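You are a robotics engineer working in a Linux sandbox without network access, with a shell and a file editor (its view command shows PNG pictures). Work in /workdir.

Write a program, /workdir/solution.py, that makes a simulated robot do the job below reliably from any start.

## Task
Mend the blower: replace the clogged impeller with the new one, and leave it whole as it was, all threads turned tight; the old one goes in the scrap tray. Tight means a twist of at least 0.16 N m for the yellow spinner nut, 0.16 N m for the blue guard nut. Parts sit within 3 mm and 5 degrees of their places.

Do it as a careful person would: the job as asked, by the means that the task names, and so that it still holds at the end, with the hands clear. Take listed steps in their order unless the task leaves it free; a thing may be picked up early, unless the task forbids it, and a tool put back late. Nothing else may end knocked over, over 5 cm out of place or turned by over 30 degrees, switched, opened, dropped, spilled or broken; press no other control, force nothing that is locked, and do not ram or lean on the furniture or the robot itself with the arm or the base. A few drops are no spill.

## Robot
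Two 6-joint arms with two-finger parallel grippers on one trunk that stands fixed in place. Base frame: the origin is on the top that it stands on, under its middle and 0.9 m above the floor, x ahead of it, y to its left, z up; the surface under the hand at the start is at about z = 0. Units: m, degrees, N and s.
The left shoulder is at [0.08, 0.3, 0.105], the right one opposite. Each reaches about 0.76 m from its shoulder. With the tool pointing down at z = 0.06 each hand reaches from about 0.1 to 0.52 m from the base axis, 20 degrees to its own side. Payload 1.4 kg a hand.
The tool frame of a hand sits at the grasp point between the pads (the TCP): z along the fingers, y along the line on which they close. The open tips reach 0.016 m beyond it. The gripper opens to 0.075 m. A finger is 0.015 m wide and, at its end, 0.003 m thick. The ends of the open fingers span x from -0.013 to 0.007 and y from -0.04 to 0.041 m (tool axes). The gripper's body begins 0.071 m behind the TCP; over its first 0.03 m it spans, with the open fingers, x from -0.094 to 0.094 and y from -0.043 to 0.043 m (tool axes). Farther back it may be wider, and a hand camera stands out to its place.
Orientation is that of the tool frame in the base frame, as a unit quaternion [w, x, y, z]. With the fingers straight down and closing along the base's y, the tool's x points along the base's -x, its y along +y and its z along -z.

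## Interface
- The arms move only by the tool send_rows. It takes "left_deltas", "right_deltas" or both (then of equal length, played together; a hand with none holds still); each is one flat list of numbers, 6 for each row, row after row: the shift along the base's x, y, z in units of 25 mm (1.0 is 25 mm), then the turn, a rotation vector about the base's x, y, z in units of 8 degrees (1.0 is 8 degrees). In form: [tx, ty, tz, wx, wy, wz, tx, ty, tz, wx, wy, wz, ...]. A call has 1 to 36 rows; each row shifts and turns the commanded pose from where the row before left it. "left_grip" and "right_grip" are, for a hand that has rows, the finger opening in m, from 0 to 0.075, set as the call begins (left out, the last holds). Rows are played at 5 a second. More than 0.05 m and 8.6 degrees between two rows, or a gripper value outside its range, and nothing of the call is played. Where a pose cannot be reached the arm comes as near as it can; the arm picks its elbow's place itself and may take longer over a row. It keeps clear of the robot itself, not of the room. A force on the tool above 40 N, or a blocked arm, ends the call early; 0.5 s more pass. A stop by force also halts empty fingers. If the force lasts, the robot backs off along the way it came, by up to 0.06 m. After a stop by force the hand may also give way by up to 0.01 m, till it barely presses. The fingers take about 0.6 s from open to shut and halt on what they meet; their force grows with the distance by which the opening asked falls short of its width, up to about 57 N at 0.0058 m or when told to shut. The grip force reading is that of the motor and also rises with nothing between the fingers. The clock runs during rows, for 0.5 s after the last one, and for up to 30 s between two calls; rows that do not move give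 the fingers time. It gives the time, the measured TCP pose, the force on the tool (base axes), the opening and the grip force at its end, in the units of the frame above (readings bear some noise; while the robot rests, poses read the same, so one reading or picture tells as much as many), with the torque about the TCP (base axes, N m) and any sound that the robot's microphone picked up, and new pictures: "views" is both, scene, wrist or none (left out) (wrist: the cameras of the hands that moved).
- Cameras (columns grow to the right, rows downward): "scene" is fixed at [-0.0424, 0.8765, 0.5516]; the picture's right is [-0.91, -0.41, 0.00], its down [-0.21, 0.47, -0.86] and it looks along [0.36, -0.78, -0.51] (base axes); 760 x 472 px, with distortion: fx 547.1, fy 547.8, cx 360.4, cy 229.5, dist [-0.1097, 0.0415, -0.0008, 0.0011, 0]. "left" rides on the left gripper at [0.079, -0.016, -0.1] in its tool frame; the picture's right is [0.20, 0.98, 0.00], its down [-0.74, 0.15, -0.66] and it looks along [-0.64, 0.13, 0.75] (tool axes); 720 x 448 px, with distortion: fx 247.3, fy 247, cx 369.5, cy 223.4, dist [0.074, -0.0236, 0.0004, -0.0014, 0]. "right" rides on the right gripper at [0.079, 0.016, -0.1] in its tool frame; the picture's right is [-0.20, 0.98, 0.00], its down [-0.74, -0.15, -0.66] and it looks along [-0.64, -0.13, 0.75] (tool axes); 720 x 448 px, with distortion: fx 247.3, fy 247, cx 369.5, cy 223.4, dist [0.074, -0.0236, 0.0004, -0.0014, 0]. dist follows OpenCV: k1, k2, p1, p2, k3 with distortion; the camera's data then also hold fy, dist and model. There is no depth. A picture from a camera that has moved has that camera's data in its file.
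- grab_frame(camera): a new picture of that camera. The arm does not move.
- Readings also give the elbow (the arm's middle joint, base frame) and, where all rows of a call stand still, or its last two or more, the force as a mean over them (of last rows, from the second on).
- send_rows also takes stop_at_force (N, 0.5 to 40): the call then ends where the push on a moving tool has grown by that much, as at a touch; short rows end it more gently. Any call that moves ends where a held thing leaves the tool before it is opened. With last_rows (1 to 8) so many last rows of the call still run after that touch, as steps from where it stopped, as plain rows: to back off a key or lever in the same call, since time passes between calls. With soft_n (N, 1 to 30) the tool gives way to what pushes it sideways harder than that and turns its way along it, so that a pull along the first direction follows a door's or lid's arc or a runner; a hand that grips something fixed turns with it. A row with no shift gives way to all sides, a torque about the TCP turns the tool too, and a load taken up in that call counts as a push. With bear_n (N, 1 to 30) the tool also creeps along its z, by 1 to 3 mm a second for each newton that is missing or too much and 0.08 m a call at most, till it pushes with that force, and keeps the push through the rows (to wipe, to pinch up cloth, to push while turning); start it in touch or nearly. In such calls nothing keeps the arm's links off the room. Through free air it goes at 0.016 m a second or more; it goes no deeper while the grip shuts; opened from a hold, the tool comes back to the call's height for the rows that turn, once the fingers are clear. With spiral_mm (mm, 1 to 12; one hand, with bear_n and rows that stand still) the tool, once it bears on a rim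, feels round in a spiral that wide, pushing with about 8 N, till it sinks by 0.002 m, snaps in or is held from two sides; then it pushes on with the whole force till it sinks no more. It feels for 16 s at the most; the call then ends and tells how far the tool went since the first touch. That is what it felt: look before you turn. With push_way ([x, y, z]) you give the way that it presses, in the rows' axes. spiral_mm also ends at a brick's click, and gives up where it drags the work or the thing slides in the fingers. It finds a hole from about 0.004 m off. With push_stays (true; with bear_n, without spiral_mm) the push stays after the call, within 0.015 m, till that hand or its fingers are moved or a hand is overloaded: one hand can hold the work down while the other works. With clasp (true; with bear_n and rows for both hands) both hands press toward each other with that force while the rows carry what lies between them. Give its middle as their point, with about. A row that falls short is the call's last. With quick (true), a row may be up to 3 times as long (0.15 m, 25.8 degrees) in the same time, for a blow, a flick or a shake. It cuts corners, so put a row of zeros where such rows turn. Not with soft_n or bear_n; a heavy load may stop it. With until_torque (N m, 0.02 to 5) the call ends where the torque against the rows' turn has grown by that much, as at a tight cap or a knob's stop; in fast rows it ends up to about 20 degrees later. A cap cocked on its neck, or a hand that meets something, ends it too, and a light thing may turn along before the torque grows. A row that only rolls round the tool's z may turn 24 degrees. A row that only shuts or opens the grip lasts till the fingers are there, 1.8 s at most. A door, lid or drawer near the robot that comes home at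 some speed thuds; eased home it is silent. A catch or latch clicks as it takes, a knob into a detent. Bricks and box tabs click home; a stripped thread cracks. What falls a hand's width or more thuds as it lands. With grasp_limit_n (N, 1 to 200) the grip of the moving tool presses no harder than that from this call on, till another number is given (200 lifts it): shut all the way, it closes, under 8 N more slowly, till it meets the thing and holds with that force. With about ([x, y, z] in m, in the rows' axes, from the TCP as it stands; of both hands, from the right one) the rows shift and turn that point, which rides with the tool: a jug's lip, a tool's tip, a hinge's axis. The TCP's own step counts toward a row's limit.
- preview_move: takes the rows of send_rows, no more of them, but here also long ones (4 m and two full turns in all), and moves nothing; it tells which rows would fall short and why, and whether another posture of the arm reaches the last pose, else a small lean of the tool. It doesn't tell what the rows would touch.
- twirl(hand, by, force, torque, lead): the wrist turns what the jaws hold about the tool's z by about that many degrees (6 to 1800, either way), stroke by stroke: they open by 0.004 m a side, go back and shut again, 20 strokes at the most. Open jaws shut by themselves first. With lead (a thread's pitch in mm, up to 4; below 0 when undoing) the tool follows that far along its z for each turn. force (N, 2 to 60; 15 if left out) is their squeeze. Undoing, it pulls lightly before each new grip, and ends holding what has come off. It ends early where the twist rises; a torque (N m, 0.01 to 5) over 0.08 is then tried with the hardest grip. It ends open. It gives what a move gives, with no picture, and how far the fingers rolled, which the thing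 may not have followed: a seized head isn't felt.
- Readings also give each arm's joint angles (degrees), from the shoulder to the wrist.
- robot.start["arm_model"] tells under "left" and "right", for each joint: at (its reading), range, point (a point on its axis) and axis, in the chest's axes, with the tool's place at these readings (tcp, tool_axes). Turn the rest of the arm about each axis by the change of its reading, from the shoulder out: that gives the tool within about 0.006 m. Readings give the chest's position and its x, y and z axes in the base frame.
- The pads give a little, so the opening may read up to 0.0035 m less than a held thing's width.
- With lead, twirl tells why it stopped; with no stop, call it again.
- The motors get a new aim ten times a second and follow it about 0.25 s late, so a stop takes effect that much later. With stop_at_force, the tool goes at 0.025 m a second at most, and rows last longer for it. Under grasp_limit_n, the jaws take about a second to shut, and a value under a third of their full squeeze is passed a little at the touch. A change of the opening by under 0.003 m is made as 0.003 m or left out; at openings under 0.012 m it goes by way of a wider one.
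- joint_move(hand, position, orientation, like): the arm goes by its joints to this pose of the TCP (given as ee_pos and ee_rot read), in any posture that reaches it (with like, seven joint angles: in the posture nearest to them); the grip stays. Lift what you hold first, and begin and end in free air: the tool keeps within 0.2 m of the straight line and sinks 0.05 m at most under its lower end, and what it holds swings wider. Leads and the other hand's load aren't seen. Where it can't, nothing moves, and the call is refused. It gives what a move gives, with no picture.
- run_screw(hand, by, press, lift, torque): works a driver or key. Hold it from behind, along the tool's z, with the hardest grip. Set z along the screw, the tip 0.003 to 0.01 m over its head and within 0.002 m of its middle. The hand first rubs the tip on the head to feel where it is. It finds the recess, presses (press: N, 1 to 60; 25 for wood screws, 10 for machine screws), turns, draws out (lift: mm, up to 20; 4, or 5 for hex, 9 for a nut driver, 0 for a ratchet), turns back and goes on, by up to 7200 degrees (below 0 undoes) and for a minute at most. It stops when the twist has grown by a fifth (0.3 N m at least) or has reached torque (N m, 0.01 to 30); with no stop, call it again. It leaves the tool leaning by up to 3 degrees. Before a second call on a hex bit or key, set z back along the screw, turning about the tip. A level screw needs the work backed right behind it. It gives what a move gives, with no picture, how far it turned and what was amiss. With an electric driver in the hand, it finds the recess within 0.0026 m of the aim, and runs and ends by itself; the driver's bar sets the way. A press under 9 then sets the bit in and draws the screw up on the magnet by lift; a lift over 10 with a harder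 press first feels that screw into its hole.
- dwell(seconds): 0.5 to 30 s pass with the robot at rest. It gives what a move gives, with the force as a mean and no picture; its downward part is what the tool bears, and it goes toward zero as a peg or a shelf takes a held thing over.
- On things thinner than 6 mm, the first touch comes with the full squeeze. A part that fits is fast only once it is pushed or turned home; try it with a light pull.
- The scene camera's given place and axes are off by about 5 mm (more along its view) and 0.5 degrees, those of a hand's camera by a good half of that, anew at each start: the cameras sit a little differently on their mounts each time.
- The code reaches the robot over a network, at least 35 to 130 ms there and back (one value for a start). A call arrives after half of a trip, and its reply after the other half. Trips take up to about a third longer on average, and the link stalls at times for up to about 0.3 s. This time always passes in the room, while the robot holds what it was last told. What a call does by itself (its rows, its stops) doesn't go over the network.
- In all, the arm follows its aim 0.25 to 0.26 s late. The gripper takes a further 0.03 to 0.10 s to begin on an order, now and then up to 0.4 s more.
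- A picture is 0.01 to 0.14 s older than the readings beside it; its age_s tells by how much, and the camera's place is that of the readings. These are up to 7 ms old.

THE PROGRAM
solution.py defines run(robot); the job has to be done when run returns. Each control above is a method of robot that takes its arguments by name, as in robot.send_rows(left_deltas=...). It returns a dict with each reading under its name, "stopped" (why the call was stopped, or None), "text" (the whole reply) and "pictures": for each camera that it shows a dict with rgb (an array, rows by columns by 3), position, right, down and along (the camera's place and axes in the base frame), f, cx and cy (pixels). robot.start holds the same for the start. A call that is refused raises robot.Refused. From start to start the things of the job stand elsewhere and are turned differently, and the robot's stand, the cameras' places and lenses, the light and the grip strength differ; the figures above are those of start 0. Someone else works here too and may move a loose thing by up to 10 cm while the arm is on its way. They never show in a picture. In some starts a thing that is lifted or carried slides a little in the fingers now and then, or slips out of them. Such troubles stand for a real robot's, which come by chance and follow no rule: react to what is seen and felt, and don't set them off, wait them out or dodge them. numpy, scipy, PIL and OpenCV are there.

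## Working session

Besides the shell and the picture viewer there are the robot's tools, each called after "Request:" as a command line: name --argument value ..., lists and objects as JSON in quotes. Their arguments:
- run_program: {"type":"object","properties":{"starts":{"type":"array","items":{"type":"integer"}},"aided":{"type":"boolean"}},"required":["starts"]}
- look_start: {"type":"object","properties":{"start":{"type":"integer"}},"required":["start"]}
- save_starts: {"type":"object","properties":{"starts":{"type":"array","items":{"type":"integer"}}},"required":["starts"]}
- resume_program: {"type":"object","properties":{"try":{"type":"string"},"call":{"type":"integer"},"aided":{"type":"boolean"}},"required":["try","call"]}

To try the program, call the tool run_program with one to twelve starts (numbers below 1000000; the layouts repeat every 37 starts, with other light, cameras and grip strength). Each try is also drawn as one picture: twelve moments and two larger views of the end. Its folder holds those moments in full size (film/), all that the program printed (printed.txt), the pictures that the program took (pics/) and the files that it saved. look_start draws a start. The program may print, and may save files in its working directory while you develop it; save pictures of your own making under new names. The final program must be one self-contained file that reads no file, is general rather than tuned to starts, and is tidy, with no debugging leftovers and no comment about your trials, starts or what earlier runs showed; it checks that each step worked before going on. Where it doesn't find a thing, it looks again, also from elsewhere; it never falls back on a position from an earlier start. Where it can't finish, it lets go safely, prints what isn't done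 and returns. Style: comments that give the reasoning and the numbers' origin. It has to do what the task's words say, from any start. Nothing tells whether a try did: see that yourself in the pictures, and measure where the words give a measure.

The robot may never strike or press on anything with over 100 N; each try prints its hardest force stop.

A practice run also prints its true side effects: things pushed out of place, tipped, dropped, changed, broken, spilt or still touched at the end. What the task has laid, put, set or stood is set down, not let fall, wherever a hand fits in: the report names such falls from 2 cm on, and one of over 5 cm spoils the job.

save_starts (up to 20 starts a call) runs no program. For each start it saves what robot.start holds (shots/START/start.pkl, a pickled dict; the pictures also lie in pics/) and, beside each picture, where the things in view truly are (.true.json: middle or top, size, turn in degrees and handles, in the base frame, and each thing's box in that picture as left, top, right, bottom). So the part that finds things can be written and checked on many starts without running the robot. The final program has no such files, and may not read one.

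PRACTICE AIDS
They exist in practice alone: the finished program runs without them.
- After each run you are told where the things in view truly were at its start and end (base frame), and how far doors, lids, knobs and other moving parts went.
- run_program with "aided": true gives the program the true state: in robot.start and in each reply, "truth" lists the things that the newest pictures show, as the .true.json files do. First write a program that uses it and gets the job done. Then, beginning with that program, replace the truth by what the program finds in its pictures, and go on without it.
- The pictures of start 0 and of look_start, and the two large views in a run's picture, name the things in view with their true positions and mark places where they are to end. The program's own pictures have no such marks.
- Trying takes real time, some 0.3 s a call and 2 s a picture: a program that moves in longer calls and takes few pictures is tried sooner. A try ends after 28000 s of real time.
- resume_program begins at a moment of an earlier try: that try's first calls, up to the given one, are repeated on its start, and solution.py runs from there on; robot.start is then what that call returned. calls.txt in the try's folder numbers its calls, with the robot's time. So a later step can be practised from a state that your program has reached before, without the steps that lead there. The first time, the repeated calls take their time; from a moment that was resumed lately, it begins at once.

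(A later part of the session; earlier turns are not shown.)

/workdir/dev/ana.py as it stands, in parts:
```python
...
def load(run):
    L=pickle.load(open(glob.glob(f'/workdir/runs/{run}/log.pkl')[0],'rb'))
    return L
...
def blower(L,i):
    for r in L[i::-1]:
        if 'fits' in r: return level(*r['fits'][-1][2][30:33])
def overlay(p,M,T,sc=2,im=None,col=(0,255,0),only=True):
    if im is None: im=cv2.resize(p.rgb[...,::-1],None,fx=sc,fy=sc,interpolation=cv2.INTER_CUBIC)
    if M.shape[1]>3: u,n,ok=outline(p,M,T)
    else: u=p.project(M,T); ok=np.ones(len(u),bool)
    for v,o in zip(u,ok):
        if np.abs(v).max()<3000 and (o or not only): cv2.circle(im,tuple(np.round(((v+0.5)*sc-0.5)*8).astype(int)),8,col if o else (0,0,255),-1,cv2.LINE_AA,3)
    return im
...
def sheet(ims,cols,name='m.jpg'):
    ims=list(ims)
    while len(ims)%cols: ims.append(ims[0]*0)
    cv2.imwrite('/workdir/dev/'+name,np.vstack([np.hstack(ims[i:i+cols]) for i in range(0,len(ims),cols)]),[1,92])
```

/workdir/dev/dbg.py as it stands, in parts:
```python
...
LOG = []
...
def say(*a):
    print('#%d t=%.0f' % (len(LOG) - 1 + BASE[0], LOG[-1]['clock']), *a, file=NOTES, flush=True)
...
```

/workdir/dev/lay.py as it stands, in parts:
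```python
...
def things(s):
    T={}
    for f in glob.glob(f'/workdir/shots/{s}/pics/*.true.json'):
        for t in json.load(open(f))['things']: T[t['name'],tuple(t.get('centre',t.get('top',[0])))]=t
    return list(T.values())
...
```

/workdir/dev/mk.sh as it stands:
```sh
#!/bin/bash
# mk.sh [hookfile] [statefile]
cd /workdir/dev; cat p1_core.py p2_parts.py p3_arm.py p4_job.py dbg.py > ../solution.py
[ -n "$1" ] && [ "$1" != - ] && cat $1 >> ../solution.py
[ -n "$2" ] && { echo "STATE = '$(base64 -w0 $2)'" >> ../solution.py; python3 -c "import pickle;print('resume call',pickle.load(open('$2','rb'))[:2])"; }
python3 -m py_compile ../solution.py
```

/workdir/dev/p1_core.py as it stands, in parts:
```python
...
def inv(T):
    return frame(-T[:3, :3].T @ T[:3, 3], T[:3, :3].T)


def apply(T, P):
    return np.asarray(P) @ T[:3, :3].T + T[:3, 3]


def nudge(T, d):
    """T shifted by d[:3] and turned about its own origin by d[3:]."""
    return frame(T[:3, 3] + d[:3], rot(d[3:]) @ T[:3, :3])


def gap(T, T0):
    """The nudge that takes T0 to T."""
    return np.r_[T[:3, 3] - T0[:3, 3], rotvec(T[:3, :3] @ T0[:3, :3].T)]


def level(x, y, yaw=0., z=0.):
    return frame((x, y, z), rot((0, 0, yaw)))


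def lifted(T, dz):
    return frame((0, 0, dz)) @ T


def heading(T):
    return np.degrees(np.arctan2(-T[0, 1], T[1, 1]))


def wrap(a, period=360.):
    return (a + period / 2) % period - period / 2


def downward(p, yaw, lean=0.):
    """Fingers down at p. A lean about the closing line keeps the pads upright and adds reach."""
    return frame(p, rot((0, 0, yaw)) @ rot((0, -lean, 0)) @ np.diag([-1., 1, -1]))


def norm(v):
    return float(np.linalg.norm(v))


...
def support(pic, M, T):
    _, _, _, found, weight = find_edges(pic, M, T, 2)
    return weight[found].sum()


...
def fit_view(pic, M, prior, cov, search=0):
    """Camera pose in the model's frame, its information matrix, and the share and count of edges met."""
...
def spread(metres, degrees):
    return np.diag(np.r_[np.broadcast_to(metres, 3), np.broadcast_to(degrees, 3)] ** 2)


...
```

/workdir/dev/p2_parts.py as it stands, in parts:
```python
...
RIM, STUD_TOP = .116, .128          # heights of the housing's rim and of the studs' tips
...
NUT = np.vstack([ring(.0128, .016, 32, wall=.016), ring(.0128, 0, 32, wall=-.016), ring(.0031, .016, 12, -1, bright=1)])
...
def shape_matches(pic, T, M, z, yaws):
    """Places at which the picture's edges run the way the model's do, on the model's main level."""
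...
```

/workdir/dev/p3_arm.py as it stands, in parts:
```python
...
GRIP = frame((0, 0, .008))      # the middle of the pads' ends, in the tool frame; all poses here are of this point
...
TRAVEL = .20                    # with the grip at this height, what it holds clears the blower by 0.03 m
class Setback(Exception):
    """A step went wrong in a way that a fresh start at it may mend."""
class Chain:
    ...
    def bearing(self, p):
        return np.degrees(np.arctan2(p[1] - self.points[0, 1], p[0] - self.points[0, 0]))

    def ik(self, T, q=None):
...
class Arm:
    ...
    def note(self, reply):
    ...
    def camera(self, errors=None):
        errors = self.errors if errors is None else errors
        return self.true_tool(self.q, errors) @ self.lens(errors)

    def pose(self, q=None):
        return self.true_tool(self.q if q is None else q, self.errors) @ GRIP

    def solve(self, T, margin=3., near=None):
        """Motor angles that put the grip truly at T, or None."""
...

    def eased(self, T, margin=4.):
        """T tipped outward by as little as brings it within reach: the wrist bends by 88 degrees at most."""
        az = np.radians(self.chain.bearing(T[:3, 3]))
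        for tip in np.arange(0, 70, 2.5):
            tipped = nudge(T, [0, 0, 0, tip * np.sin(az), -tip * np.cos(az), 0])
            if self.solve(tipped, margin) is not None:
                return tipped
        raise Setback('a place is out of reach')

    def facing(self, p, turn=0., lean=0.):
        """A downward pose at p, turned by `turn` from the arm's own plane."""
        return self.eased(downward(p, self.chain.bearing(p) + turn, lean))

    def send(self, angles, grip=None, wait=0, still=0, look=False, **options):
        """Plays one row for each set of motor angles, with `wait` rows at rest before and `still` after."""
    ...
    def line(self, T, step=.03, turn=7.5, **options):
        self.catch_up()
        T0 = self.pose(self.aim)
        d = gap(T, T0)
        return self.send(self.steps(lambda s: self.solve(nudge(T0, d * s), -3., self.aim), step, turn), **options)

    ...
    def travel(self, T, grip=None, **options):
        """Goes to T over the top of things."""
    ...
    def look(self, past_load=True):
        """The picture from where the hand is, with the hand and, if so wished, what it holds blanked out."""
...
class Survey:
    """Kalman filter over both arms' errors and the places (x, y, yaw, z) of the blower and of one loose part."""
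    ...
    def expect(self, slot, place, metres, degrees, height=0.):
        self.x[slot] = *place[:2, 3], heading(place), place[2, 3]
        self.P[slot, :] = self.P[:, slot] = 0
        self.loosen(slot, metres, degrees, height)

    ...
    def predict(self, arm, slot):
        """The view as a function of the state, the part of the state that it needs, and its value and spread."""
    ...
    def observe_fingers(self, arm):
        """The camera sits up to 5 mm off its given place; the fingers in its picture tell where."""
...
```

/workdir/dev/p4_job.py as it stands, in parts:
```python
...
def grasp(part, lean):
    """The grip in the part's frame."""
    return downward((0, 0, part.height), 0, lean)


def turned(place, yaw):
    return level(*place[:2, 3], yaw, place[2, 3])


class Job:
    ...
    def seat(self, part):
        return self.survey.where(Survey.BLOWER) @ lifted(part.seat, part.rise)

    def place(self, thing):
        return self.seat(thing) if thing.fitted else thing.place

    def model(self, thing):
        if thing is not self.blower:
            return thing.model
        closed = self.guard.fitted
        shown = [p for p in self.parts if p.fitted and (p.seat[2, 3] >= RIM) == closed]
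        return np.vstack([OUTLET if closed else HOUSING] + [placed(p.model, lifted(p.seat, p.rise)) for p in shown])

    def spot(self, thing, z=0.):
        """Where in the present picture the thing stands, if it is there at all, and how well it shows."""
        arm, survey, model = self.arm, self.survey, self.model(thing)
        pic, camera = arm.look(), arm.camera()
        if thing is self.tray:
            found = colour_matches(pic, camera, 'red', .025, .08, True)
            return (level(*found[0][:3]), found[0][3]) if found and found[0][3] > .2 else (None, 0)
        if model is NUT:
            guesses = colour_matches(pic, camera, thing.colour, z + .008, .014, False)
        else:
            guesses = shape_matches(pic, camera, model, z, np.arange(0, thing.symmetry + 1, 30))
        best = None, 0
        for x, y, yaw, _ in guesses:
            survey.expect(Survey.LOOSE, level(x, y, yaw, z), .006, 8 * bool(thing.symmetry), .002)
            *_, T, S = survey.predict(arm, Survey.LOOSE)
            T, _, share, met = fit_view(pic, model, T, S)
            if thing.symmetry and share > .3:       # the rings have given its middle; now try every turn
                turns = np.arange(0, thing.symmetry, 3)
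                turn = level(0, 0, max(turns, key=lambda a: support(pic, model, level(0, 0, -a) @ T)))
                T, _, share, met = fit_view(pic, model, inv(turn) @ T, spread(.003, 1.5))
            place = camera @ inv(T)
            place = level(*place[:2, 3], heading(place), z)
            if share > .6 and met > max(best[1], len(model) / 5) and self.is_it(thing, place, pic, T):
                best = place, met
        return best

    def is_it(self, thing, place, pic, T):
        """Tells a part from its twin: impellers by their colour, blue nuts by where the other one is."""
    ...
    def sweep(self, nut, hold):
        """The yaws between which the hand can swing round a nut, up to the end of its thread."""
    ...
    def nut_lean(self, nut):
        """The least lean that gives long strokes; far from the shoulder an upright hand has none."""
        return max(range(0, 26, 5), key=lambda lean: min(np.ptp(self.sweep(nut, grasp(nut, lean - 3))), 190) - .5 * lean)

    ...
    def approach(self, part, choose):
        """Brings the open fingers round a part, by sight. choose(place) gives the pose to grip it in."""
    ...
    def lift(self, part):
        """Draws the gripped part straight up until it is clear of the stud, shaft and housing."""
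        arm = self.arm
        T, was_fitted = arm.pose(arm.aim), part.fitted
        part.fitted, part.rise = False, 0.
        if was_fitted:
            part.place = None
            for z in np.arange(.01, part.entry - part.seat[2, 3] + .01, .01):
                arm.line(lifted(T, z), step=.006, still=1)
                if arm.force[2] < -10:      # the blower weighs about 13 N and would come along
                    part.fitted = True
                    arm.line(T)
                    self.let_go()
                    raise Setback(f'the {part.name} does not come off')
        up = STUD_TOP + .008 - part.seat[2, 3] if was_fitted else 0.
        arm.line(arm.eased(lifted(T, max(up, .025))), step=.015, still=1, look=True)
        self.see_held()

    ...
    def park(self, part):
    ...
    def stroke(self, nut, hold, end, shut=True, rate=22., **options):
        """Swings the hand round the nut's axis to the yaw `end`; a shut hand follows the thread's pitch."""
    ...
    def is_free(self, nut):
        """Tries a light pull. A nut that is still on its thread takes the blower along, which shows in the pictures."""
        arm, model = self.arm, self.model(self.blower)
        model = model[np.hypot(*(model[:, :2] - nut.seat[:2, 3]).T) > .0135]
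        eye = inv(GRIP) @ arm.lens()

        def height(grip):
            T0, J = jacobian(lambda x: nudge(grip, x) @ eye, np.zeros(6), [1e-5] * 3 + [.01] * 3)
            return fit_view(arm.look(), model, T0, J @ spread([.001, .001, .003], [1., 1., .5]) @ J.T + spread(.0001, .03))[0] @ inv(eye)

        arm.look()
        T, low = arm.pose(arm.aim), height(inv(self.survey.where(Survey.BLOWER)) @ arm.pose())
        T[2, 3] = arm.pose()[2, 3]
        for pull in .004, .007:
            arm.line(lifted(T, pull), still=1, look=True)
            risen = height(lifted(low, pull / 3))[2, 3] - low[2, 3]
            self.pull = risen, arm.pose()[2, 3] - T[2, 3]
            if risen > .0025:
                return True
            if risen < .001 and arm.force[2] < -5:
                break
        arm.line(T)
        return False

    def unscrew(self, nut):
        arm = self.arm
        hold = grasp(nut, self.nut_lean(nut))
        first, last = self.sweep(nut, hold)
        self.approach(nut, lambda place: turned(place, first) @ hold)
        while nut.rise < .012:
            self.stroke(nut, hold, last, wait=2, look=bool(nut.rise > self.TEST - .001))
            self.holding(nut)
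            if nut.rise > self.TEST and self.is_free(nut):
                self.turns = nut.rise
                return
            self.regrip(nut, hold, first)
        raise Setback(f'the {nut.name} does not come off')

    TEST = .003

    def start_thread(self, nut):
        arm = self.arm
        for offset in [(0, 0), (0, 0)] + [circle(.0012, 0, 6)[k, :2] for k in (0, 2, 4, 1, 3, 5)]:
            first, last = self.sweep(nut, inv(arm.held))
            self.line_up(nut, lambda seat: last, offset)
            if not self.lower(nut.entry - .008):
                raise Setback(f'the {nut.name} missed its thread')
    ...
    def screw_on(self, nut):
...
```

View /workdir/dev/m.jpg

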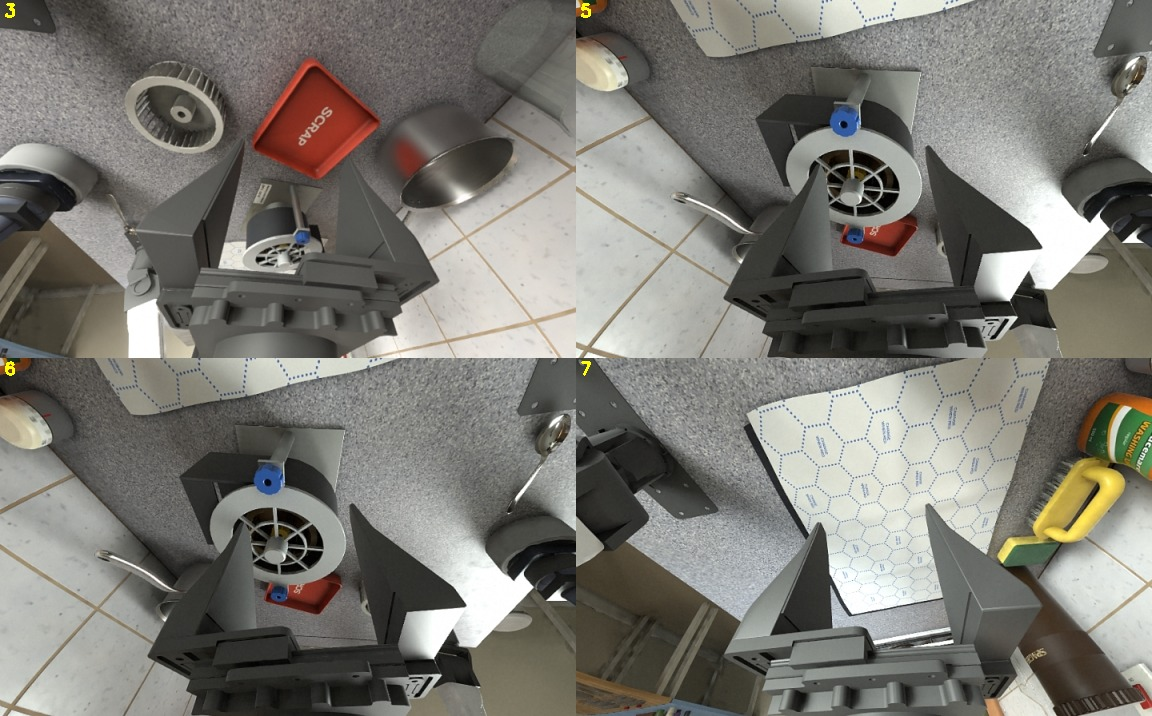

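```bash
cd /workdir/runs; sed -n '/===== 3/,$p' 009_start34/notes.txt | grep -E '^#' | grep -v 'watch' | tail -34 | cut -c1-200
```

```text
#165 t=299      is_free False rise 5.10 [0.3 2.2]
#166 t=301 stroke<regrip r [187.1 -268.6 138.7] y-33 l25 miss [-0.1 0.8 0.6 0.2 -0.3 0.1] F [0.3 0.1 0.7] Mz 0.01 w42.6 P 
#166 t=301      obs ok share 0.58 n 133 chi 6 [-3.2 -0.4 -0.1 0.0 0.1 -0.1] [188.3 -173.8 -90.3 0.0]
#167 t=302 settle<regrip r [187.0 -274.9 138.5] y-33 l25 miss [-0.7 -3.1 0.4 -0.3 0.4 -0.3] F [0.2 1.7 -0.4] Mz -0.02 w42.6  
#168 t=303 settle<regrip r [187.9 -272.9 138.9] y-32 l25 miss [0.2 -1.1 0.8 -0.1 0.3 0.2] F [1.0 -1.3 0.6] Mz 0.00 w42.6  
#169 t=305 stroke<unscrew r [185.6 -272.0 138.5] y69 l25 miss [-2.1 -0.2 0.1 0.2 0.4 -0.1] F [-0.7 0.3 0.4] Mz -0.06 w24.7 P 
#170 t=306 is_free<unscrew r [185.7 -272.7 140.8] y69 l25 miss [-2.1 -0.9 -1.7 -0.1 0.4 0.1] F [0.0 2.0 -14.0] Mz -0.04 w24.7 P 
#171 t=307 is_free<unscrew r [185.8 -272.2 138.9] y69 l24 miss [-2.0 -0.4 0.3 -0.4 0.3 0.0] F [0.9 -1.2 -4.3] Mz -0.02 w24.7  
#171 t=307      is_free False rise 5.38 [0.4 2.3]
#172 t=309 stroke<regrip r [188.0 -272.0 139.7] y-32 l25 miss [0.3 -0.2 1.3 0.2 0.1 0.4] F [-0.2 0.6 -0.7] Mz 0.04 w41.8 P 
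#172 t=309      obs ok share 0.55 n 127 chi 7 [-3.0 0.2 -0.0 0.1 0.1 0.2] [188.1 -176.4 -90.4 0.0]
#173 t=310 settle<regrip r [186.6 -276.2 138.7] y-33 l25 miss [-0.8 -1.7 0.3 -0.1 -0.3 -0.2] F [-0.5 1.1 1.2] Mz 0.02 w41.8  
#174 t=311 settle<regrip r [187.2 -275.4 138.6] y-33 l25 miss [-0.2 -0.9 0.2 0.1 0.2 -0.3] F [-0.8 -0.2 0.6] Mz 0.00 w41.8  
#175 t=313 stroke<unscrew r [185.3 -274.1 138.9] y69 l25 miss [-2.0 0.3 0.2 0.2 0.6 -0.0] F [-1.4 1.3 -0.5] Mz -0.07 w23.6 P 
#176 t=314 is_free<unscrew r [186.4 -275.1 141.2] y70 l25 miss [-1.0 -0.7 -1.7 0.0 0.5 0.3] F [-0.1 2.5 -14.3] Mz 0.00 w23.6 P 
#177 t=315 is_free<unscrew r [186.5 -275.2 139.1] y69 l25 miss [-0.9 -0.7 0.2 -0.2 0.3 0.1] F [0.7 -0.2 -8.2] Mz -0.05 w23.2  
#177 t=315      is_free False rise 5.66 [0.3 2.3]
#178 t=317 stroke<regrip r [187.7 -274.0 139.7] y-33 l25 miss [0.3 0.4 1.0 0.1 0.1 0.2] F [-0.2 0.2 -2.1] Mz 0.00 w42.2 P 
#178 t=317      obs ok share 0.56 n 128 chi 6 [-3.3 -0.0 -0.1 0.1 0.1 -0.3] [188.0 -178.7 -90.1 0.0]
#179 t=318 settle<regrip r [187.8 -278.2 139.2] y-33 l25 miss [-0.0 -1.5 0.5 -0.1 0.0 -0.1] F [0.2 1.0 0.5] Mz 0.02 w42.2  
#180 t=319 settle<regrip r [187.9 -277.7 139.0] y-33 l25 miss [0.1 -1.0 0.4 -0.1 0.1 0.1] F [0.4 0.0 0.2] Mz -0.05 w42.2  
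#181 t=321 stroke<unscrew r [186.4 -275.9 138.9] y69 l25 miss [-1.5 0.8 -0.0 0.4 0.2 -0.2] F [0.2 1.5 0.6] Mz -0.09 w23.2 P 
#182 t=322 is_free<unscrew r [186.3 -277.6 141.3] y70 l25 miss [-1.5 -0.9 -1.7 0.0 0.5 0.3] F [-0.1 2.5 -14.4] Mz -0.04 w23.2 P 
#183 t=323 is_free<unscrew r [185.8 -276.7 139.3] y69 l25 miss [-2.0 0.0 0.4 -0.3 0.5 0.1] F [2.9 -2.4 -6.5] Mz 0.04 w23.2  
#183 t=323      is_free False rise 5.95 [0.5 2.3]
#184 t=325 stroke<regrip r [188.2 -275.7 140.6] y-32 l25 miss [0.3 1.0 1.6 -0.1 -0.1 0.4] F [0.9 -0.8 1.9] Mz 0.04 w42.2 P 
#184 t=325      obs ok share 0.54 n 121 chi 7 [-3.0 0.7 -0.0 0.0 0.1 0.1] [187.4 -181.2 -90.1 0.0]
#185 t=326 settle<regrip r [185.8 -281.4 139.6] y-33 l25 miss [-1.5 -2.2 0.6 -0.3 0.0 -0.0] F [-0.2 1.5 0.7] Mz 0.00 w42.2  
#186 t=327 settle<regrip r [187.0 -280.3 138.5] y-33 l25 miss [-0.2 -1.1 -0.4 0.3 0.2 -0.2] F [-0.3 -0.3 0.2] Mz 0.07 w42.2  
#187 t=329 stroke<unscrew r [185.2 -279.8 139.9] y69 l25 miss [-2.1 -0.6 0.7 -0.2 0.4 -0.1] F [-1.2 1.4 -1.5] Mz 0.01 w24.3 P 
#188 t=330 is_free<unscrew r [187.5 -280.0 145.2] y69 l25 miss [0.3 -0.8 1.3 -0.3 0.1 -0.1] F [-0.7 0.1 -0.8] Mz 0.02 w24.3 P 
#188 t=330      is_free True rise 6.23 [5.5 5.3]
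#189 t=331 lift<take_nut r [196.9 -280.0 155.6] y69 l26 miss [9.6 -0.8 1.7 -0.4 -2.2 -0.3] F [0.2 0.9 -1.2] Mz -0.03 w24.3  
#189 t=331 Traceback (most recent call last):
```

```bash
cd /workdir/dev; cat > off.py <<'E'
# offline replay helpers: job state at a logged call
from ana import *
class R0: pass
def unpack(r):
    r=dict(r); r['pictures']={k:{**v,'rgb':cv2.imdecode(v['rgb'],1) if v['rgb'].ndim!=3 else v['rgb']} for k,v in r.get('pictures',{}).items()}; return r
def jobat(L,i,run=None,step=None):
    r=R0(); r.start=unpack(L[0])
    if step is None: job=Job(r)
    else:
        import zlib
        class U(pickle.Unpickler):
            def persistent_load(s,n): return globals()[n]
        job=U(io.BytesIO(zlib.decompress(pickle.load(open(f'/workdir/runs/{run}/state_{step:02d}.bin','rb'))[2]))).load()
    setcall(job,L,i); return job
def setcall(job,L,i):
    d=L[i]['dbg']; a=job.arm=job.arms[d['side']=='right']; a.errors=d['errors'].copy(); job.survey.x[job.survey.own[a.side]]=a.errors
    a.mount=d['mount']; a.note(unpack(L[i]))
E
cat > t.py <<'E'
from off import *
L=load('009_start23')
for i in (5,6):
    j=jobat(L,i); a=j.arm; p=a.look(); M=j.model(j.blower); C=a.camera()
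    g=shape_matches(p,C,M,0,np.arange(0,361,30)); print(np.round(g,3))
    x,y,yaw,_=g[0]; s=j.survey; s.expect(s.LOOSE,level(x,y,yaw),.006,8,.002); *_,T,S=s.predict(a,s.LOOSE)
    im0=overlay(p,M,T,1.5)
    T,_,sh,met=fit_view(p,M,T,S); print(sh,met)
    turns=np.arange(0,360,3); sup=np.array([support(p,M,level(0,0,-t)@T) for t in turns]); print(turns[np.argsort(-sup)[:5]],np.sort(-sup)[:5])
    T,_,sh,met=fit_view(p,M,inv(level(0,0,turns[sup.argmax()]))@T,spread(.003,1.5)); print(sh,met,heading(C@inv(T)))
sheet([im0[:500,250:800],overlay(p,M,T,1.5)[:500,250:800]],2)
E
python3 t.py; grep -E 'est-truth' ../runs/009_start34/notes.txt | sed -n '8,60p' | awk '{print $1,$7,$8}' | tr '\n' ' '; sed -n '/===== 3/,$p' ../runs/009_start34/notes.txt | grep 'obs ok' | awk '{print $1,$(NF-3),$(NF-2)}' | tr '\n' ' '
```

```text
[[  0.39  -0.1   30.     0.3 ]
 [  0.41  -0.09 150.     0.22]
 [  0.39  -0.07 210.     0.22]]
0.24567474048442905 71
[ 42  45 222 225 312] [-114.32 -113.51 -112.36 -111.58 -109.48]
0.3473389355742297 124 76.73749369203169
[[  0.38  -0.1   30.     0.31]
 [  0.41  -0.1    0.     0.23]
 [  0.38  -0.08 150.     0.23]]
0.32653061224489793 96
[225  45  42 222   0] [-138.69 -135.73 -131.16 -127.07 -127.06]
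0.7804878048780488 288 -102.66363225138518
#21 [2.5 0.9 #24 [2.4 1.0 #27 [2.5 0.9 #30 [2.4 1.0 #33 [2.0 1.4 #37 [2.4 1.4 #42 [2.4 0.5 #47 [2.6 0.6 #51 [2.6 0.8 #56 [2.4 0.6 #62 [2.8 0.5 #67 [1.7 1.1 #72 18 chi #75 18 chi #87 est-truth [-0.1 #89 est-truth [3.2 #90 est-truth [2.7 #94 [2.9 1.0 #97 [3.2 0.7 #100 [2.8 1.1 #103 [2.7 1.1 #107 [2.6 0.9 #110 [3.5 0.8 #112 [3.5 0.6 #115 [4.0 0.4 #117 [2.6 0.7 #119 [2.7 0.7 #124 [3.2 1.4 #130 [3.6 1.5 #136 [3.1 1.3 #142 [3.7 1.4 #148 [3.7 0.9 #154 [3.8 0.9 #160 [3.0 1.6 #166 [3.3 1.2 #172 [3.1 0.6 #178 [3.0 1.3 #184 [3.4 1.8 #89 [190.2 -152.3 #90 [189.7 -152.7 #94 [189.9 -153.0 #97 [190.2 -153.3 #100 [189.8 -152.9 #103 [189.7 -152.9 #107 [189.6 -153.1 #110 [189.5 -153.2 #112 [189.5 -153.4 #115 [190.0 -153.6 #117 [189.6 -153.3 #119 [189.7 -153.3 #124 [190.2 -155.6 #130 [189.6 -158.5 #136 [189.1 -161.7 #142 [188.7 -163.6 #148 [188.7 -166.1 #154 [188.8 -169.1 #160 [188.0 -171.4 #166 [188.3 -173.8 #172 [188.1 -176.4 #178 [188.0 -178.7 #184 [187.4 -181.2 
```

View /workdir/dev/m.jpg

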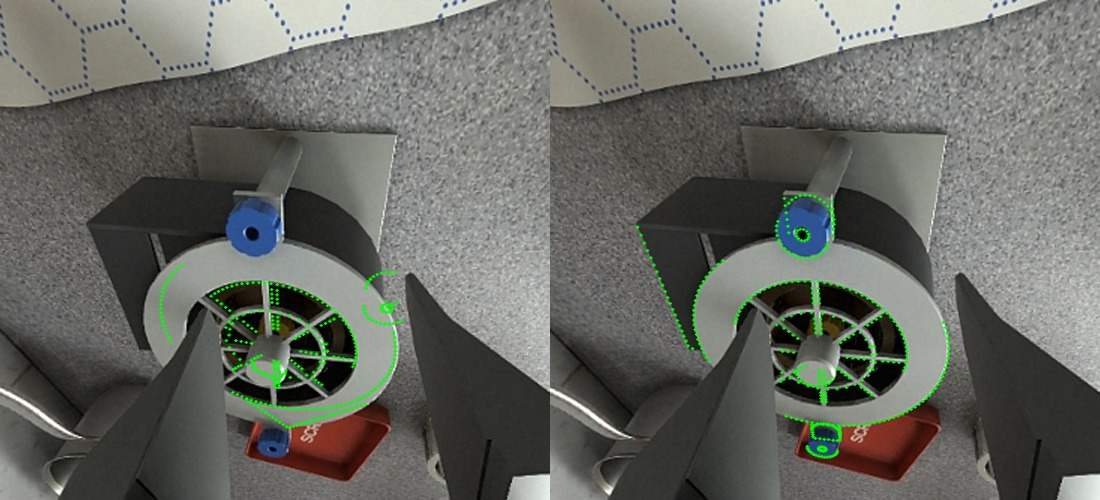

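```bash
cd /workdir/dev; cat > t.py <<'E'
from off import *
from lay import things
L=load('009_start34'); j=jobat(L,93); a=j.arm; a.errors=a.errors*0
print(a.foot,a.chain.limits.tolist(),a.chain.points)
for r in (.134,.15,.17,.2):
  for lean in (-20,-10,0,10,25):
    p=apply(level(*a.foot,20),(r,0,.143)); q=a.chain.ik(downward(p,20,lean)@inv(GRIP)); print(r,lean,None if q is None else np.round(q),end=' | ')
  print()
R=[]
for s in range(37):
    T=things(s); b=[t for t in T if 'inlet' in t['name']][0]; f=np.array([.06,.3*np.sign(b['centre'][1])])
    R.append((round(min(norm(np.array(t['centre'][:2])-f) for t in T if 'blue' in t['name']),3),s))
print(sorted(R)[:14])
E
python3 t.py
```

```text
[ 0.06 -0.3 ] [[-148.0, 173.0], [-88.0, 118.0], [2.0, 175.0], [-88.0, 88.0], [2.0, 178.0], [-118.0, 118.0]] [[ 0.06 -0.3   0.06]
 [ 0.08 -0.3   0.11]
 [ 0.19 -0.3   0.34]
 [ 0.44 -0.3   0.37]
 [ 0.48 -0.3   0.3 ]
 [ 0.44 -0.3   0.26]]
0.134 -20 [ 20.  -3. 108.  95.  90.   0.] | 0.134 -10 [ 20. -11. 111.  90.  90.   0.] | 0.134 0 [ 20. -20. 115.  85.  90.   0.] | 0.134 10 [ 20. -30. 120.  80.  90.   0.] | 0.134 25 [ 20. -45. 127.  73.  90.   0.] | 
0.15 -20 [ 20.   1. 105.  94.  90.   0.] | 0.15 -10 [ 20.  -8. 108.  89.  90.   0.] | 0.15 0 [ 20. -17. 113.  84.  90.   0.] | 0.15 10 [ 20. -26. 118.  78.  90.   0.] | 0.15 25 [ 20. -41. 126.  70.  90.   0.] | 
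0.17 -20 [ 20.   5. 100.  95.  90.   0.] | 0.17 -10 [ 20.  -3. 105.  89.  90.   0.] | 0.17 0 [ 20. -12. 110.  83.  90.   0.] | 0.17 10 [ 20. -22. 115.  76.  90.   0.] | 0.17 25 [ 20. -37. 124.  67.  90.   0.] | 
0.2 -20 [20. 12. 92. 96. 90.  0.] | 0.2 -10 [20.  3. 98. 89. 90.  0.] | 0.2 0 [ 20.  -6. 104.  82.  90.   0.] | 0.2 10 [ 20. -15. 111.  74.  90.   0.] | 0.2 25 [ 20. -30. 122.  63.  90.   0.] | 
[(0.134, 34), (0.158, 8), (0.163, 14), (0.165, 1), (0.173, 7), (0.173, 24), (0.18, 15), (0.18, 16), (0.182, 12), (0.184, 18), (0.191, 0), (0.191, 17), (0.193, 5), (0.193, 36)]
```

```bash
cd /workdir/dev; python3 - <<'E'
s=open('p3_arm.py').read()
old=s[s.index("    def eased(self"):s.index("    def facing(self")]
new='''    def eased(self, T, margin=4.):
        """T tipped outward by as little as brings it within reach: the wrist bends by 88 degrees at most."""
        for _ in range(28):
            if self.solve(T, margin) is not None:
                return T
            q = self.chain.ik(T @ inv(GRIP))
            az = np.radians(self.chain.bearing(T[:3, 3]) if q is None else q[0] * self.chain.axes[0, 2])
            T = nudge(T, [0, 0, 0, 2.5 * np.sin(az), -2.5 * np.cos(az), 0])
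        raise Setback('a place is out of reach')

'''
s=s.replace(old,new); open('p3_arm.py','w').write(s)
s=open('p4_job.py').read()
old=s[s.index("        best = None, 0\n"):s.index("            place = camera @ inv(T)")]
new='''        best = None, 0
        for x, y, yaw, _ in guesses:
            survey.expect(Survey.LOOSE, level(x, y, yaw, z), .01, 8 * bool(thing.symmetry), .003)
            *_, T, S = survey.predict(arm, Survey.LOOSE)
            T, _, share, met = fit_view(pic, model, T, S, 30 if thing.symmetry else 8)
            if thing.symmetry:      # the rings have given its middle; now try every turn
                turns = np.arange(0, thing.symmetry, 3)
                for _ in range(2):
                    turn = level(0, 0, max(turns, key=lambda a: support(pic, model, level(0, 0, -a) @ T)))
                    T, _, share, met = fit_view(pic, model, inv(turn) @ T, spread(.005, 2), 26 * (share < .5))
'''
s=s.replace(old,new); open('p4_job.py','w').write(s)
E
cat > ev1.py <<'E'
from off import *
import time
res=[]
for run in sorted(glob.glob('/workdir/runs/*/log.pkl')):
    L=pickle.load(open(run,'rb')); name=run.split('/')[-2]; n=0
    if 'arm_model' not in L[0]: continue
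    for i,r in enumerate(L[:int(sys.argv[1])]):
        for side in ('left','right'):
            if side not in r.get('pictures',{}) or i==0 or r[side+'_ee_pos'][2]<.17: continue
            g=[t for t in r.get('truth',[]) if 'inlet' in t['name'] and 'centre' in t]
            if not g or g[0]['centre'][2]<.12 or norm(np.array(g[0]['centre'][:2])-r[side+'_ee_pos'][:2])>.17 or n>=7: continue
            n+=1; q=R0(); q.start=unpack(L[0]); j=Job(q); a=j.arm=j.arms[side=='right']; a.note(unpack(r)); j.survey.observe_fingers(a)
            t=time.time(); pl,met=j.spot(j.blower); g=g[0]
            e=None if pl is None else np.r_[(pl[:2,3]-g['centre'][:2])*1000,wrap(heading(pl)-g['yaw'])]
            res.append(e is not None and abs(e[2])<8)
            if not res[-1]: print(name,i,side,'d %.2f'%norm(np.array(g['centre'][:2])-r[side+'_ee_pos'][:2]),e,met)
print(sum(res),len(res),time.time()-t)
E
python3 ev1.py 60
```

```text
Traceback (most recent call last):
  File "/workdir/dev/ev1.py", line 9, in <module>
    if side not in r.get('pictures',{}) or i==0 or r[side+'_ee_pos'][2]<.17: continue
                                                   ~^^^^^^^^^^^^^^^^
KeyError: 'left_ee_pos'
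```

```bash
cd /workdir/dev; sed -i "s/if side not in r.get('pictures',{}) or i==0 or/if side not in r.get('pictures',{}) or i==0 or side+'_ee_pos' not in r or/" ev1.py; python3 ev1.py 60
```

```text
007_start5 3 right d 0.00 [  7.39 -12.64 179.39] 245
007_start5 6 right d 0.10 None 0
008_start0 52 left d 0.17 None 0
009_start23 13 right d 0.17 None 0
009_start34 16 right d 0.08 None 0
99 104 3.6018919944763184
```

```bash
cd /workdir/dev; python3 - <<'E'
s=open('p4_job.py').read()
s=s.replace("""                best = place, met
        return best""","""                best = place, met
                if share > .75:
                    break
        return best""")
s=s.replace("""        for pull in .004, .007:
            arm.line(lifted(T, pull), still=1, look=True)
            risen = height(lifted(low, pull / 3))[2, 3] - low[2, 3]
            self.pull = risen, arm.pose()[2, 3] - T[2, 3]
            if risen > .0025:
                return True
            if risen < .001 and arm.force[2] < -5:
                break""","""        for pull in .002, .004, .006, .008:
            arm.line(lifted(T, pull), still=1, look=True)
            risen = height(lifted(low, pull / 3))[2, 3] - low[2, 3]
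            self.pull = risen, arm.pose()[2, 3] - T[2, 3]
            if risen > .0025:
                return True
            if risen < .001 and arm.force[2] < -6:
                break""")
s=s.replace("    TEST = .003","    TEST = .0056")
s=s.replace("""                self.turns = nut.rise
                return
""","""                # Back to the middle of the swing, where the arm has most room to rise.
                arm.line(arm.eased(lifted(turned(self.seat(nut), (first + last) / 2), .014) @ hold))
                return
""")
s=s.replace("""        if was_fitted:
            part.place = None
            for z""","""        if was_fitted:
            part.place = None
        if was_fitted and part.model is not NUT:
            for z""")
s=s.replace("up = STUD_TOP + .008 - part.seat[2, 3] if was_fitted else 0.","up = STUD_TOP + .008 - (T @ arm.held)[2, 3] if was_fitted else 0.")
s=s.replace("max(up, .025)","max(up, .01 if was_fitted else .025)")
open('p4_job.py','w').write(s)
E
cat > h1.py <<'E'
def scan(job):
    arm=job.arm; robot=arm.robot.robot; out=np.sign(arm.foot[1]); f=open('scan.txt','w')
    for bearing in (40,-40):
      arm.travel(arm.facing(apply(level(*arm.foot,out*bearing),(.28,0,TRAVEL))))
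      for z in (.012,.03,.133):
        for turn in (0,40,-40,80,-80):
            for lean in (0,10,20,35):
                if bearing<0 and (z!=.03 or lean in (10,35)): continue
                az=out*bearing; rs=np.arange(.28,.085,-.01)
                Ts=[arm.sent]+[downward(apply(level(*arm.foot,az),(r,0,z)),az+turn,lean)@inv(GRIP) for r in rs]
                rows=[gap(b,a)/([.025]*3+[8.]*3) for a,b in zip(Ts,Ts[1:])]
                try: t=robot.preview_move(**{arm.side+'_deltas':np.ravel(rows).tolist()})
                except Exception as e: t={'text':'EXC '+str(e)}
                print(arm.side,bearing,z,turn,lean,'|',t['text'].replace('\n',' // '),file=f,flush=True)
def hook(job,i):
    if i!=2: return
    arm=job.arm; x,y=job.blower.place[:2,3]
    key=0 if y>0 else 34 if x<.22 else 23 if x>.33 else 4
    nuts=sorted(job.blue,key=lambda n:norm(job.seat(n)[:2,3]-arm.foot)); nut=nuts[key in (23,4)]
    if key==0: scan(job); job.TEST=.0075
    job.unscrew(nut); job.lift(nut)
    if key in (34,23): job.park(nut)
    say('===== screw on')
    if key==4:
        job.TWIST=.9
        def tighten(nut,hold,first):
            for yaw in np.arange(job.yaw(arm.pose(),hold)-3,first,-3):
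                job.stroke(nut,hold,yaw,rate=7.,still=2,look=len(LOG)%4==0)
                if arm.moment[2]>.9 or 'crack' in arm.reply['text']: return True
            return False
        job.tighten=tighten
    job.screw_on(nut)
    say('===== loosen')
    hold=grasp(nut,job.nut_lean(nut)); first,last=job.sweep(nut,hold); job.approach(nut,lambda p:turned(p,first)@hold)
    arm.send([],grip=0.,still=1)
    for yaw in np.arange(first+2,first+50,2): job.stroke(nut,hold,yaw,rate=7.,still=2)
    return True
E
./mk.sh h1.py
```

```text
(no output)
```

Request:
run_program --starts '[0,4,34,23]' --aided true

```text
start 0: the program ran to its end; ended at 171 s after 146 calls; force stops 0; side effects: none; picture: runs/010_start0/film.png
truly, at the start (base frame, m): spare hood blower middle [0.292, 0.127, 0.064], turned -51.0 degrees; new impeller middle [0.218, 0.414, 0.026], turned 67.0 degrees; grey inlet guard middle [0.284, 0.121, 0.128], turned -51.0 degrees; yellow spinner nut middle [0.284, 0.121, 0.093], turned -51.0 degrees; blue guard nut middle [0.221, 0.197, 0.129], turned -51.0 degrees; blue guard nut middle [0.346, 0.045, 0.129], turned -51.0 degrees; clogged impeller middle [0.284, 0.121, 0.075], turned -51.0 degrees; scrap tray top [0.437, 0.417, 0.004], turned -86.0 degrees; new grease filter middle [0.39, -0.293, 0.004], its own corners [[0.212, -0.033, 0.005], [0.212, -0.555, 0.005], [0.569, -0.555, 0.005], [0.569, -0.032, 0.005]], 100% lying open; new carbon filter middle [0.378, -0.305, 0.002], its own corners [[0.199, -0.045, 0.002], [0.2, -0.567, 0.002], [0.557, -0.567, 0.002], [0.558, -0.044, 0.002]], 100% lying open; scrap tray middle [0.437, 0.417, 0.015], turned -86.0 degrees; saucepan middle [0.635, 0.28, 0.067], turned -90.0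 degrees; scrubbing brush middle [0.665, -0.26, 0.042], turned -95.0 degrees; sponge middle [0.655, -0.393, 0.016]; washing-up liquid middle [0.68, -0.14, 0.113], turned -80.0 degrees; measuring jug middle [0.65, 0.56, 0.073], turned 110.0 degrees
truly, at the end (base frame, m): spare hood blower middle [0.28, 0.123, 0.064], turned -45.0 degrees; new impeller middle [0.218, 0.414, 0.026], turned 67.0 degrees; grey inlet guard middle [0.273, 0.115, 0.128], turned -45.0 degrees; yellow spinner nut middle [0.273, 0.115, 0.093], turned -45.0 degrees; blue guard nut middle [0.018, 0.19, 0.008], turned 74.0 degrees; blue guard nut middle [0.342, 0.046, 0.129], turned -45.0 degrees; clogged impeller middle [0.273, 0.115, 0.075], turned -45.0 degrees; scrap tray top [0.437, 0.417, 0.004], turned -86.0 degrees; teaspoon middle [0.05, 0.12, 0.007], turned -86.0 degrees; top drawer unit drawer middle [0.157, -0.477, -0.122], slid to 0.0 (shut 0.0, open 0.475); scrap tray middle [0.437, 0.417, 0.015], turned -86.0 degrees; new carbon filter middle [0.378, -0.305, 0.002], its own corners [[0.199, -0.045, 0.002], [0.2, -0.567, 0.002], [0.557, -0.567, 0.002], [0.558, -0.044, 0.002]], 100% lying open; new grease filter middle [0.39, -0.293, 0.004], its own corners [[0.212, -0.033, 0.005], [0.212, -0.555, 0.005], [0.569, -0.555, 0.005], [0.569, -0.032, 0.005]], 100% lying open
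truly, parts that move: top drawer unit drawer slides from 0 (shut) to 475 (open) mm: 0 at the start, 0 to 0 on the way, 0 at the end; dial turns from 0 (shut) to 355 (open) degrees: 0 at the start, 0 to 0 on the way, 0 at the end
step 2 File "solution.py", line 950, in holding
    raise Setback(f'the fingers missed the {part.name}')
<run_path>.Setback: the fingers missed the blue nut

start 4: the program ran to its end; ended at 385 s after 195 calls; force stops 0; side effects: blower guard is still touched; blower nut0 is still touched; picture: runs/010_start4/film.png
truly, at the start (base frame, m): spare hood blower middle [0.273, -0.119, 0.064], turned -87.0 degrees; new impeller middle [0.172, 0.172, 0.026], turned -178.0 degrees; grey inlet guard middle [0.262, -0.119, 0.128], turned -87.0 degrees; yellow spinner nut middle [0.262, -0.119, 0.093], turned -87.0 degrees; blue guard nut middle [0.258, -0.022, 0.129], turned -87.0 degrees; blue guard nut middle [0.267, -0.217, 0.129], turned -87.0 degrees; clogged impeller middle [0.262, -0.119, 0.075], turned -87.0 degrees; scrap tray top [0.389, 0.187, 0.004], turned -86.0 degrees; scrap tray middle [0.389, 0.187, 0.015], turned -86.0 degrees; measuring jug middle [0.6, 0.31, 0.073], turned 110.0 degrees; washing-up liquid middle [0.63, -0.39, 0.113], turned -80.0 degrees; dial middle [0.65, -0.3, 0.048], turned to 0.0 degrees (shut 0.0, open 355.0); kitchen timer middle [0.65, -0.3, 0.017], turned -90.0 degrees; new grease filter middle [0.34, -0.543, 0.004], its own corners [[0.162, -0.283, 0.005], [0.162, -0.805, 0.005], [0.519, -0.805, 0.005], [0.519, -0.282, 0.005]], 100% lying open; saucepan middle [0.585, 0.03, 0.067], turned -90.0 degrees; new carbon filter middle [0.328, -0.555, 0.002], its own corners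 [[0.149, -0.295, 0.002], [0.15, -0.817, 0.002], [0.507, -0.817, 0.002], [0.508, -0.294, 0.002]], 100% lying open
truly, at the end (base frame, m): spare hood blower middle [0.272, -0.117, 0.064], turned -88.0 degrees; new impeller middle [0.172, 0.172, 0.026], turned -178.0 degrees; grey inlet guard middle [0.261, -0.118, 0.128], turned -88.0 degrees; yellow spinner nut middle [0.262, -0.118, 0.093], turned -88.0 degrees; blue guard nut middle [0.258, -0.02, 0.129], turned 140.0 degrees; blue guard nut middle [0.265, -0.215, 0.129], turned -88.0 degrees; clogged impeller middle [0.262, -0.118, 0.075], turned -88.0 degrees; scrap tray top [0.389, 0.187, 0.004], turned -86.0 degrees; scrap tray middle [0.389, 0.187, 0.015], turned -86.0 degrees; teaspoon middle [0.0, -0.13, 0.007], turned -86.0 degrees; saucepan middle [0.585, 0.03, 0.067], turned -90.0 degrees
truly, parts that move: dial turns from 0 (shut) to 355 (open) degrees: 0 at the start, 0 to 0 on the way, 0 at the end
ran to the end 385.3

start 34: the program ran to its end; ended at 475 s after 286 calls; force stops 0; side effects: blower nut1 is still touched; picture: runs/010_start34/film.png
truly, at the start (base frame, m): spare hood blower middle [0.196, -0.155, 0.064], turned -90.0 degrees; new impeller middle [0.161, 0.136, 0.026], turned 157.0 degrees; grey inlet guard middle [0.186, -0.155, 0.128], turned -90.0 degrees; yellow spinner nut middle [0.186, -0.155, 0.093], turned -90.0 degrees; blue guard nut middle [0.186, -0.057, 0.129], turned -90.0 degrees; blue guard nut middle [0.186, -0.253, 0.129], turned -90.0 degrees; clogged impeller middle [0.186, -0.155, 0.075], turned -90.0 degrees; scrap tray top [0.388, 0.194, 0.004], turned -90.0 degrees; scrap tray middle [0.388, 0.194, 0.015],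 turned -90.0 degrees; measuring jug middle [0.6, 0.31, 0.073], turned 110.0 degrees; washing-up liquid middle [0.63, -0.39, 0.113], turned -80.0 degrees; dial middle [0.65, -0.3, 0.048], turned to 0.0 degrees (shut 0.0, open 355.0); kitchen timer middle [0.65, -0.3, 0.017], turned -90.0 degrees; new grease filter middle [0.34, -0.543, 0.004], its own corners [[0.162, -0.283, 0.005], [0.162, -0.805, 0.005], [0.519, -0.805, 0.005], [0.519, -0.282, 0.005]], 100% lying open; saucepan middle [0.585, 0.03, 0.067], turned -90.0 degrees; new carbon filter middle [0.328, -0.555, 0.002], its own corners [[0.149, -0.295, 0.002], [0.15, -0.817, 0.002], [0.507, -0.817, 0.002], [0.508, -0.294, 0.002]], 100% lying open
truly, at the end (base frame, m): spare hood blower middle [0.188, -0.162, 0.064], turned -94.0 degrees; new impeller middle [0.161, 0.136, 0.026], turned 157.0 degrees; grey inlet guard middle [0.177, -0.161, 0.128], turned -94.0 degrees; yellow spinner nut middle [0.177, -0.161, 0.093], turned -94.0 degrees; blue guard nut middle [0.184, -0.063, 0.129], turned -94.0 degrees; blue guard nut middle [0.171, -0.259, 0.129], turned -3.0 degrees; clogged impeller middle [0.177, -0.161, 0.075], turned -94.0 degrees; scrap tray top [0.388, 0.194, 0.004], turned -90.0 degrees; teaspoon middle [0.0, -0.13, 0.007], turned -86.0 degrees; new grease filter middle [0.34, -0.543, 0.004], its own corners [[0.162, -0.283, 0.005], [0.162, -0.805, 0.005], [0.519, -0.805, 0.005], [0.519, -0.282, 0.005]], 100% lying open; new carbon filter middle [0.328, -0.555, 0.002], its own corners [[0.149, -0.295, 0.002], [0.15, -0.817, 0.002], [0.507, -0.817, 0.002], [0.508, -0.294, 0.002]], 100% lying open
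truly, parts that move: dial turns from 0 (shut) to 355 (open) degrees: 0 at the start, 0 to 0 on the way, 0 at the end
ran to the end 475.2

start 23: the program ran to its end; ended at 172 s after 25 calls; force stops 0; side effects: none; picture: runs/010_start23/film.png
truly, at the start (base frame, m): spare hood blower middle [0.388, -0.129, 0.064], turned -101.0 degrees; new impeller middle [0.207, 0.143, 0.026], turned -142.0 degrees; grey inlet guard middle [0.378, -0.127, 0.128], turned -101.0 degrees; yellow spinner nut middle [0.378, -0.127, 0.093], turned -101.0 degrees; blue guard nut middle [0.397, -0.031, 0.129], turned -101.0 degrees; blue guard nut middle [0.359, -0.223, 0.129], turned -101.0 degrees; clogged impeller middle [0.378, -0.127, 0.075], turned -101.0 degrees; scrap tray top [0.402, 0.128, 0.004], turned -116.0 degrees; scrap tray middle [0.402, 0.128, 0.015], turned -116.0 degrees; measuring jug middle [0.65, 0.31, 0.073], turned 110.0 degrees; new grease filter middle [0.39, -0.543, 0.004], its own corners [[0.212, -0.283, 0.005], [0.212, -0.805, 0.005], [0.569, -0.805, 0.005], [0.569, -0.282, 0.005]], 100% lying open; new carbon filter middle [0.378, -0.555, 0.002], its own corners [[0.199, -0.295, 0.002], [0.2, -0.817, 0.002], [0.557, -0.817, 0.002], [0.558, -0.294, 0.002]], 100% lying open; washing-up liquid middle [0.68, -0.39, 0.113], turned -80.0 degrees; dial middle [0.7, -0.3, 0.048], turned to 0.0 degrees (shut 0.0, open 355.0); kitchen timer middle [0.7, -0.3, 0.017], turned -90.0 degrees; saucepan middle [0.635, 0.03, 0.067], turned -90.0 degrees
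truly, at the end (base frame, m): spare hood blower middle [0.388, -0.129, 0.064], turned -101.0 degrees; new impeller middle [0.207, 0.143, 0.026], turned -142.0 degrees; grey inlet guard middle [0.378, -0.127, 0.128], turned -101.0 degrees; yellow spinner nut middle [0.378, -0.127, 0.093], turned -101.0 degrees; blue guard nut middle [0.397, -0.031, 0.129], turned -101.0 degrees; blue guard nut middle [0.359, -0.223, 0.129], turned -101.0 degrees; clogged impeller middle [0.378, -0.127, 0.075], turned -101.0 degrees; scrap tray top [0.402, 0.128, 0.004], turned -116.0 degrees; new carbon filter middle [0.378, -0.555, 0.002], its own corners [[0.199, -0.295, 0.002], [0.2, -0.817, 0.002], [0.557, -0.817, 0.002], [0.558, -0.294, 0.002]], 100% lying open; new grease filter middle [0.39, -0.543, 0.004], its own corners [[0.212, -0.283, 0.005], [0.212, -0.805, 0.005], [0.569, -0.805, 0.005], [0.569, -0.282, 0.005]], 100% lying open; teaspoon middle [0.05, -0.13, 0.007], turned -86.0 degrees
truly, parts that move: dial turns from 0 (shut) to 355 (open) degrees: 0 at the start, 0 to 0 on the way, 0 at the end; top drawer unit drawer slides from 0 (shut) to 475 (open) mm: 0 at the start, 0 to 0 on the way, 0 at the end
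step 0  "solution.py", line 842, in search
    raise Setback(f'the {thing.name} is nowhere to be seen')
<run_path>.Setback: the blower is nowhere to be seen
```

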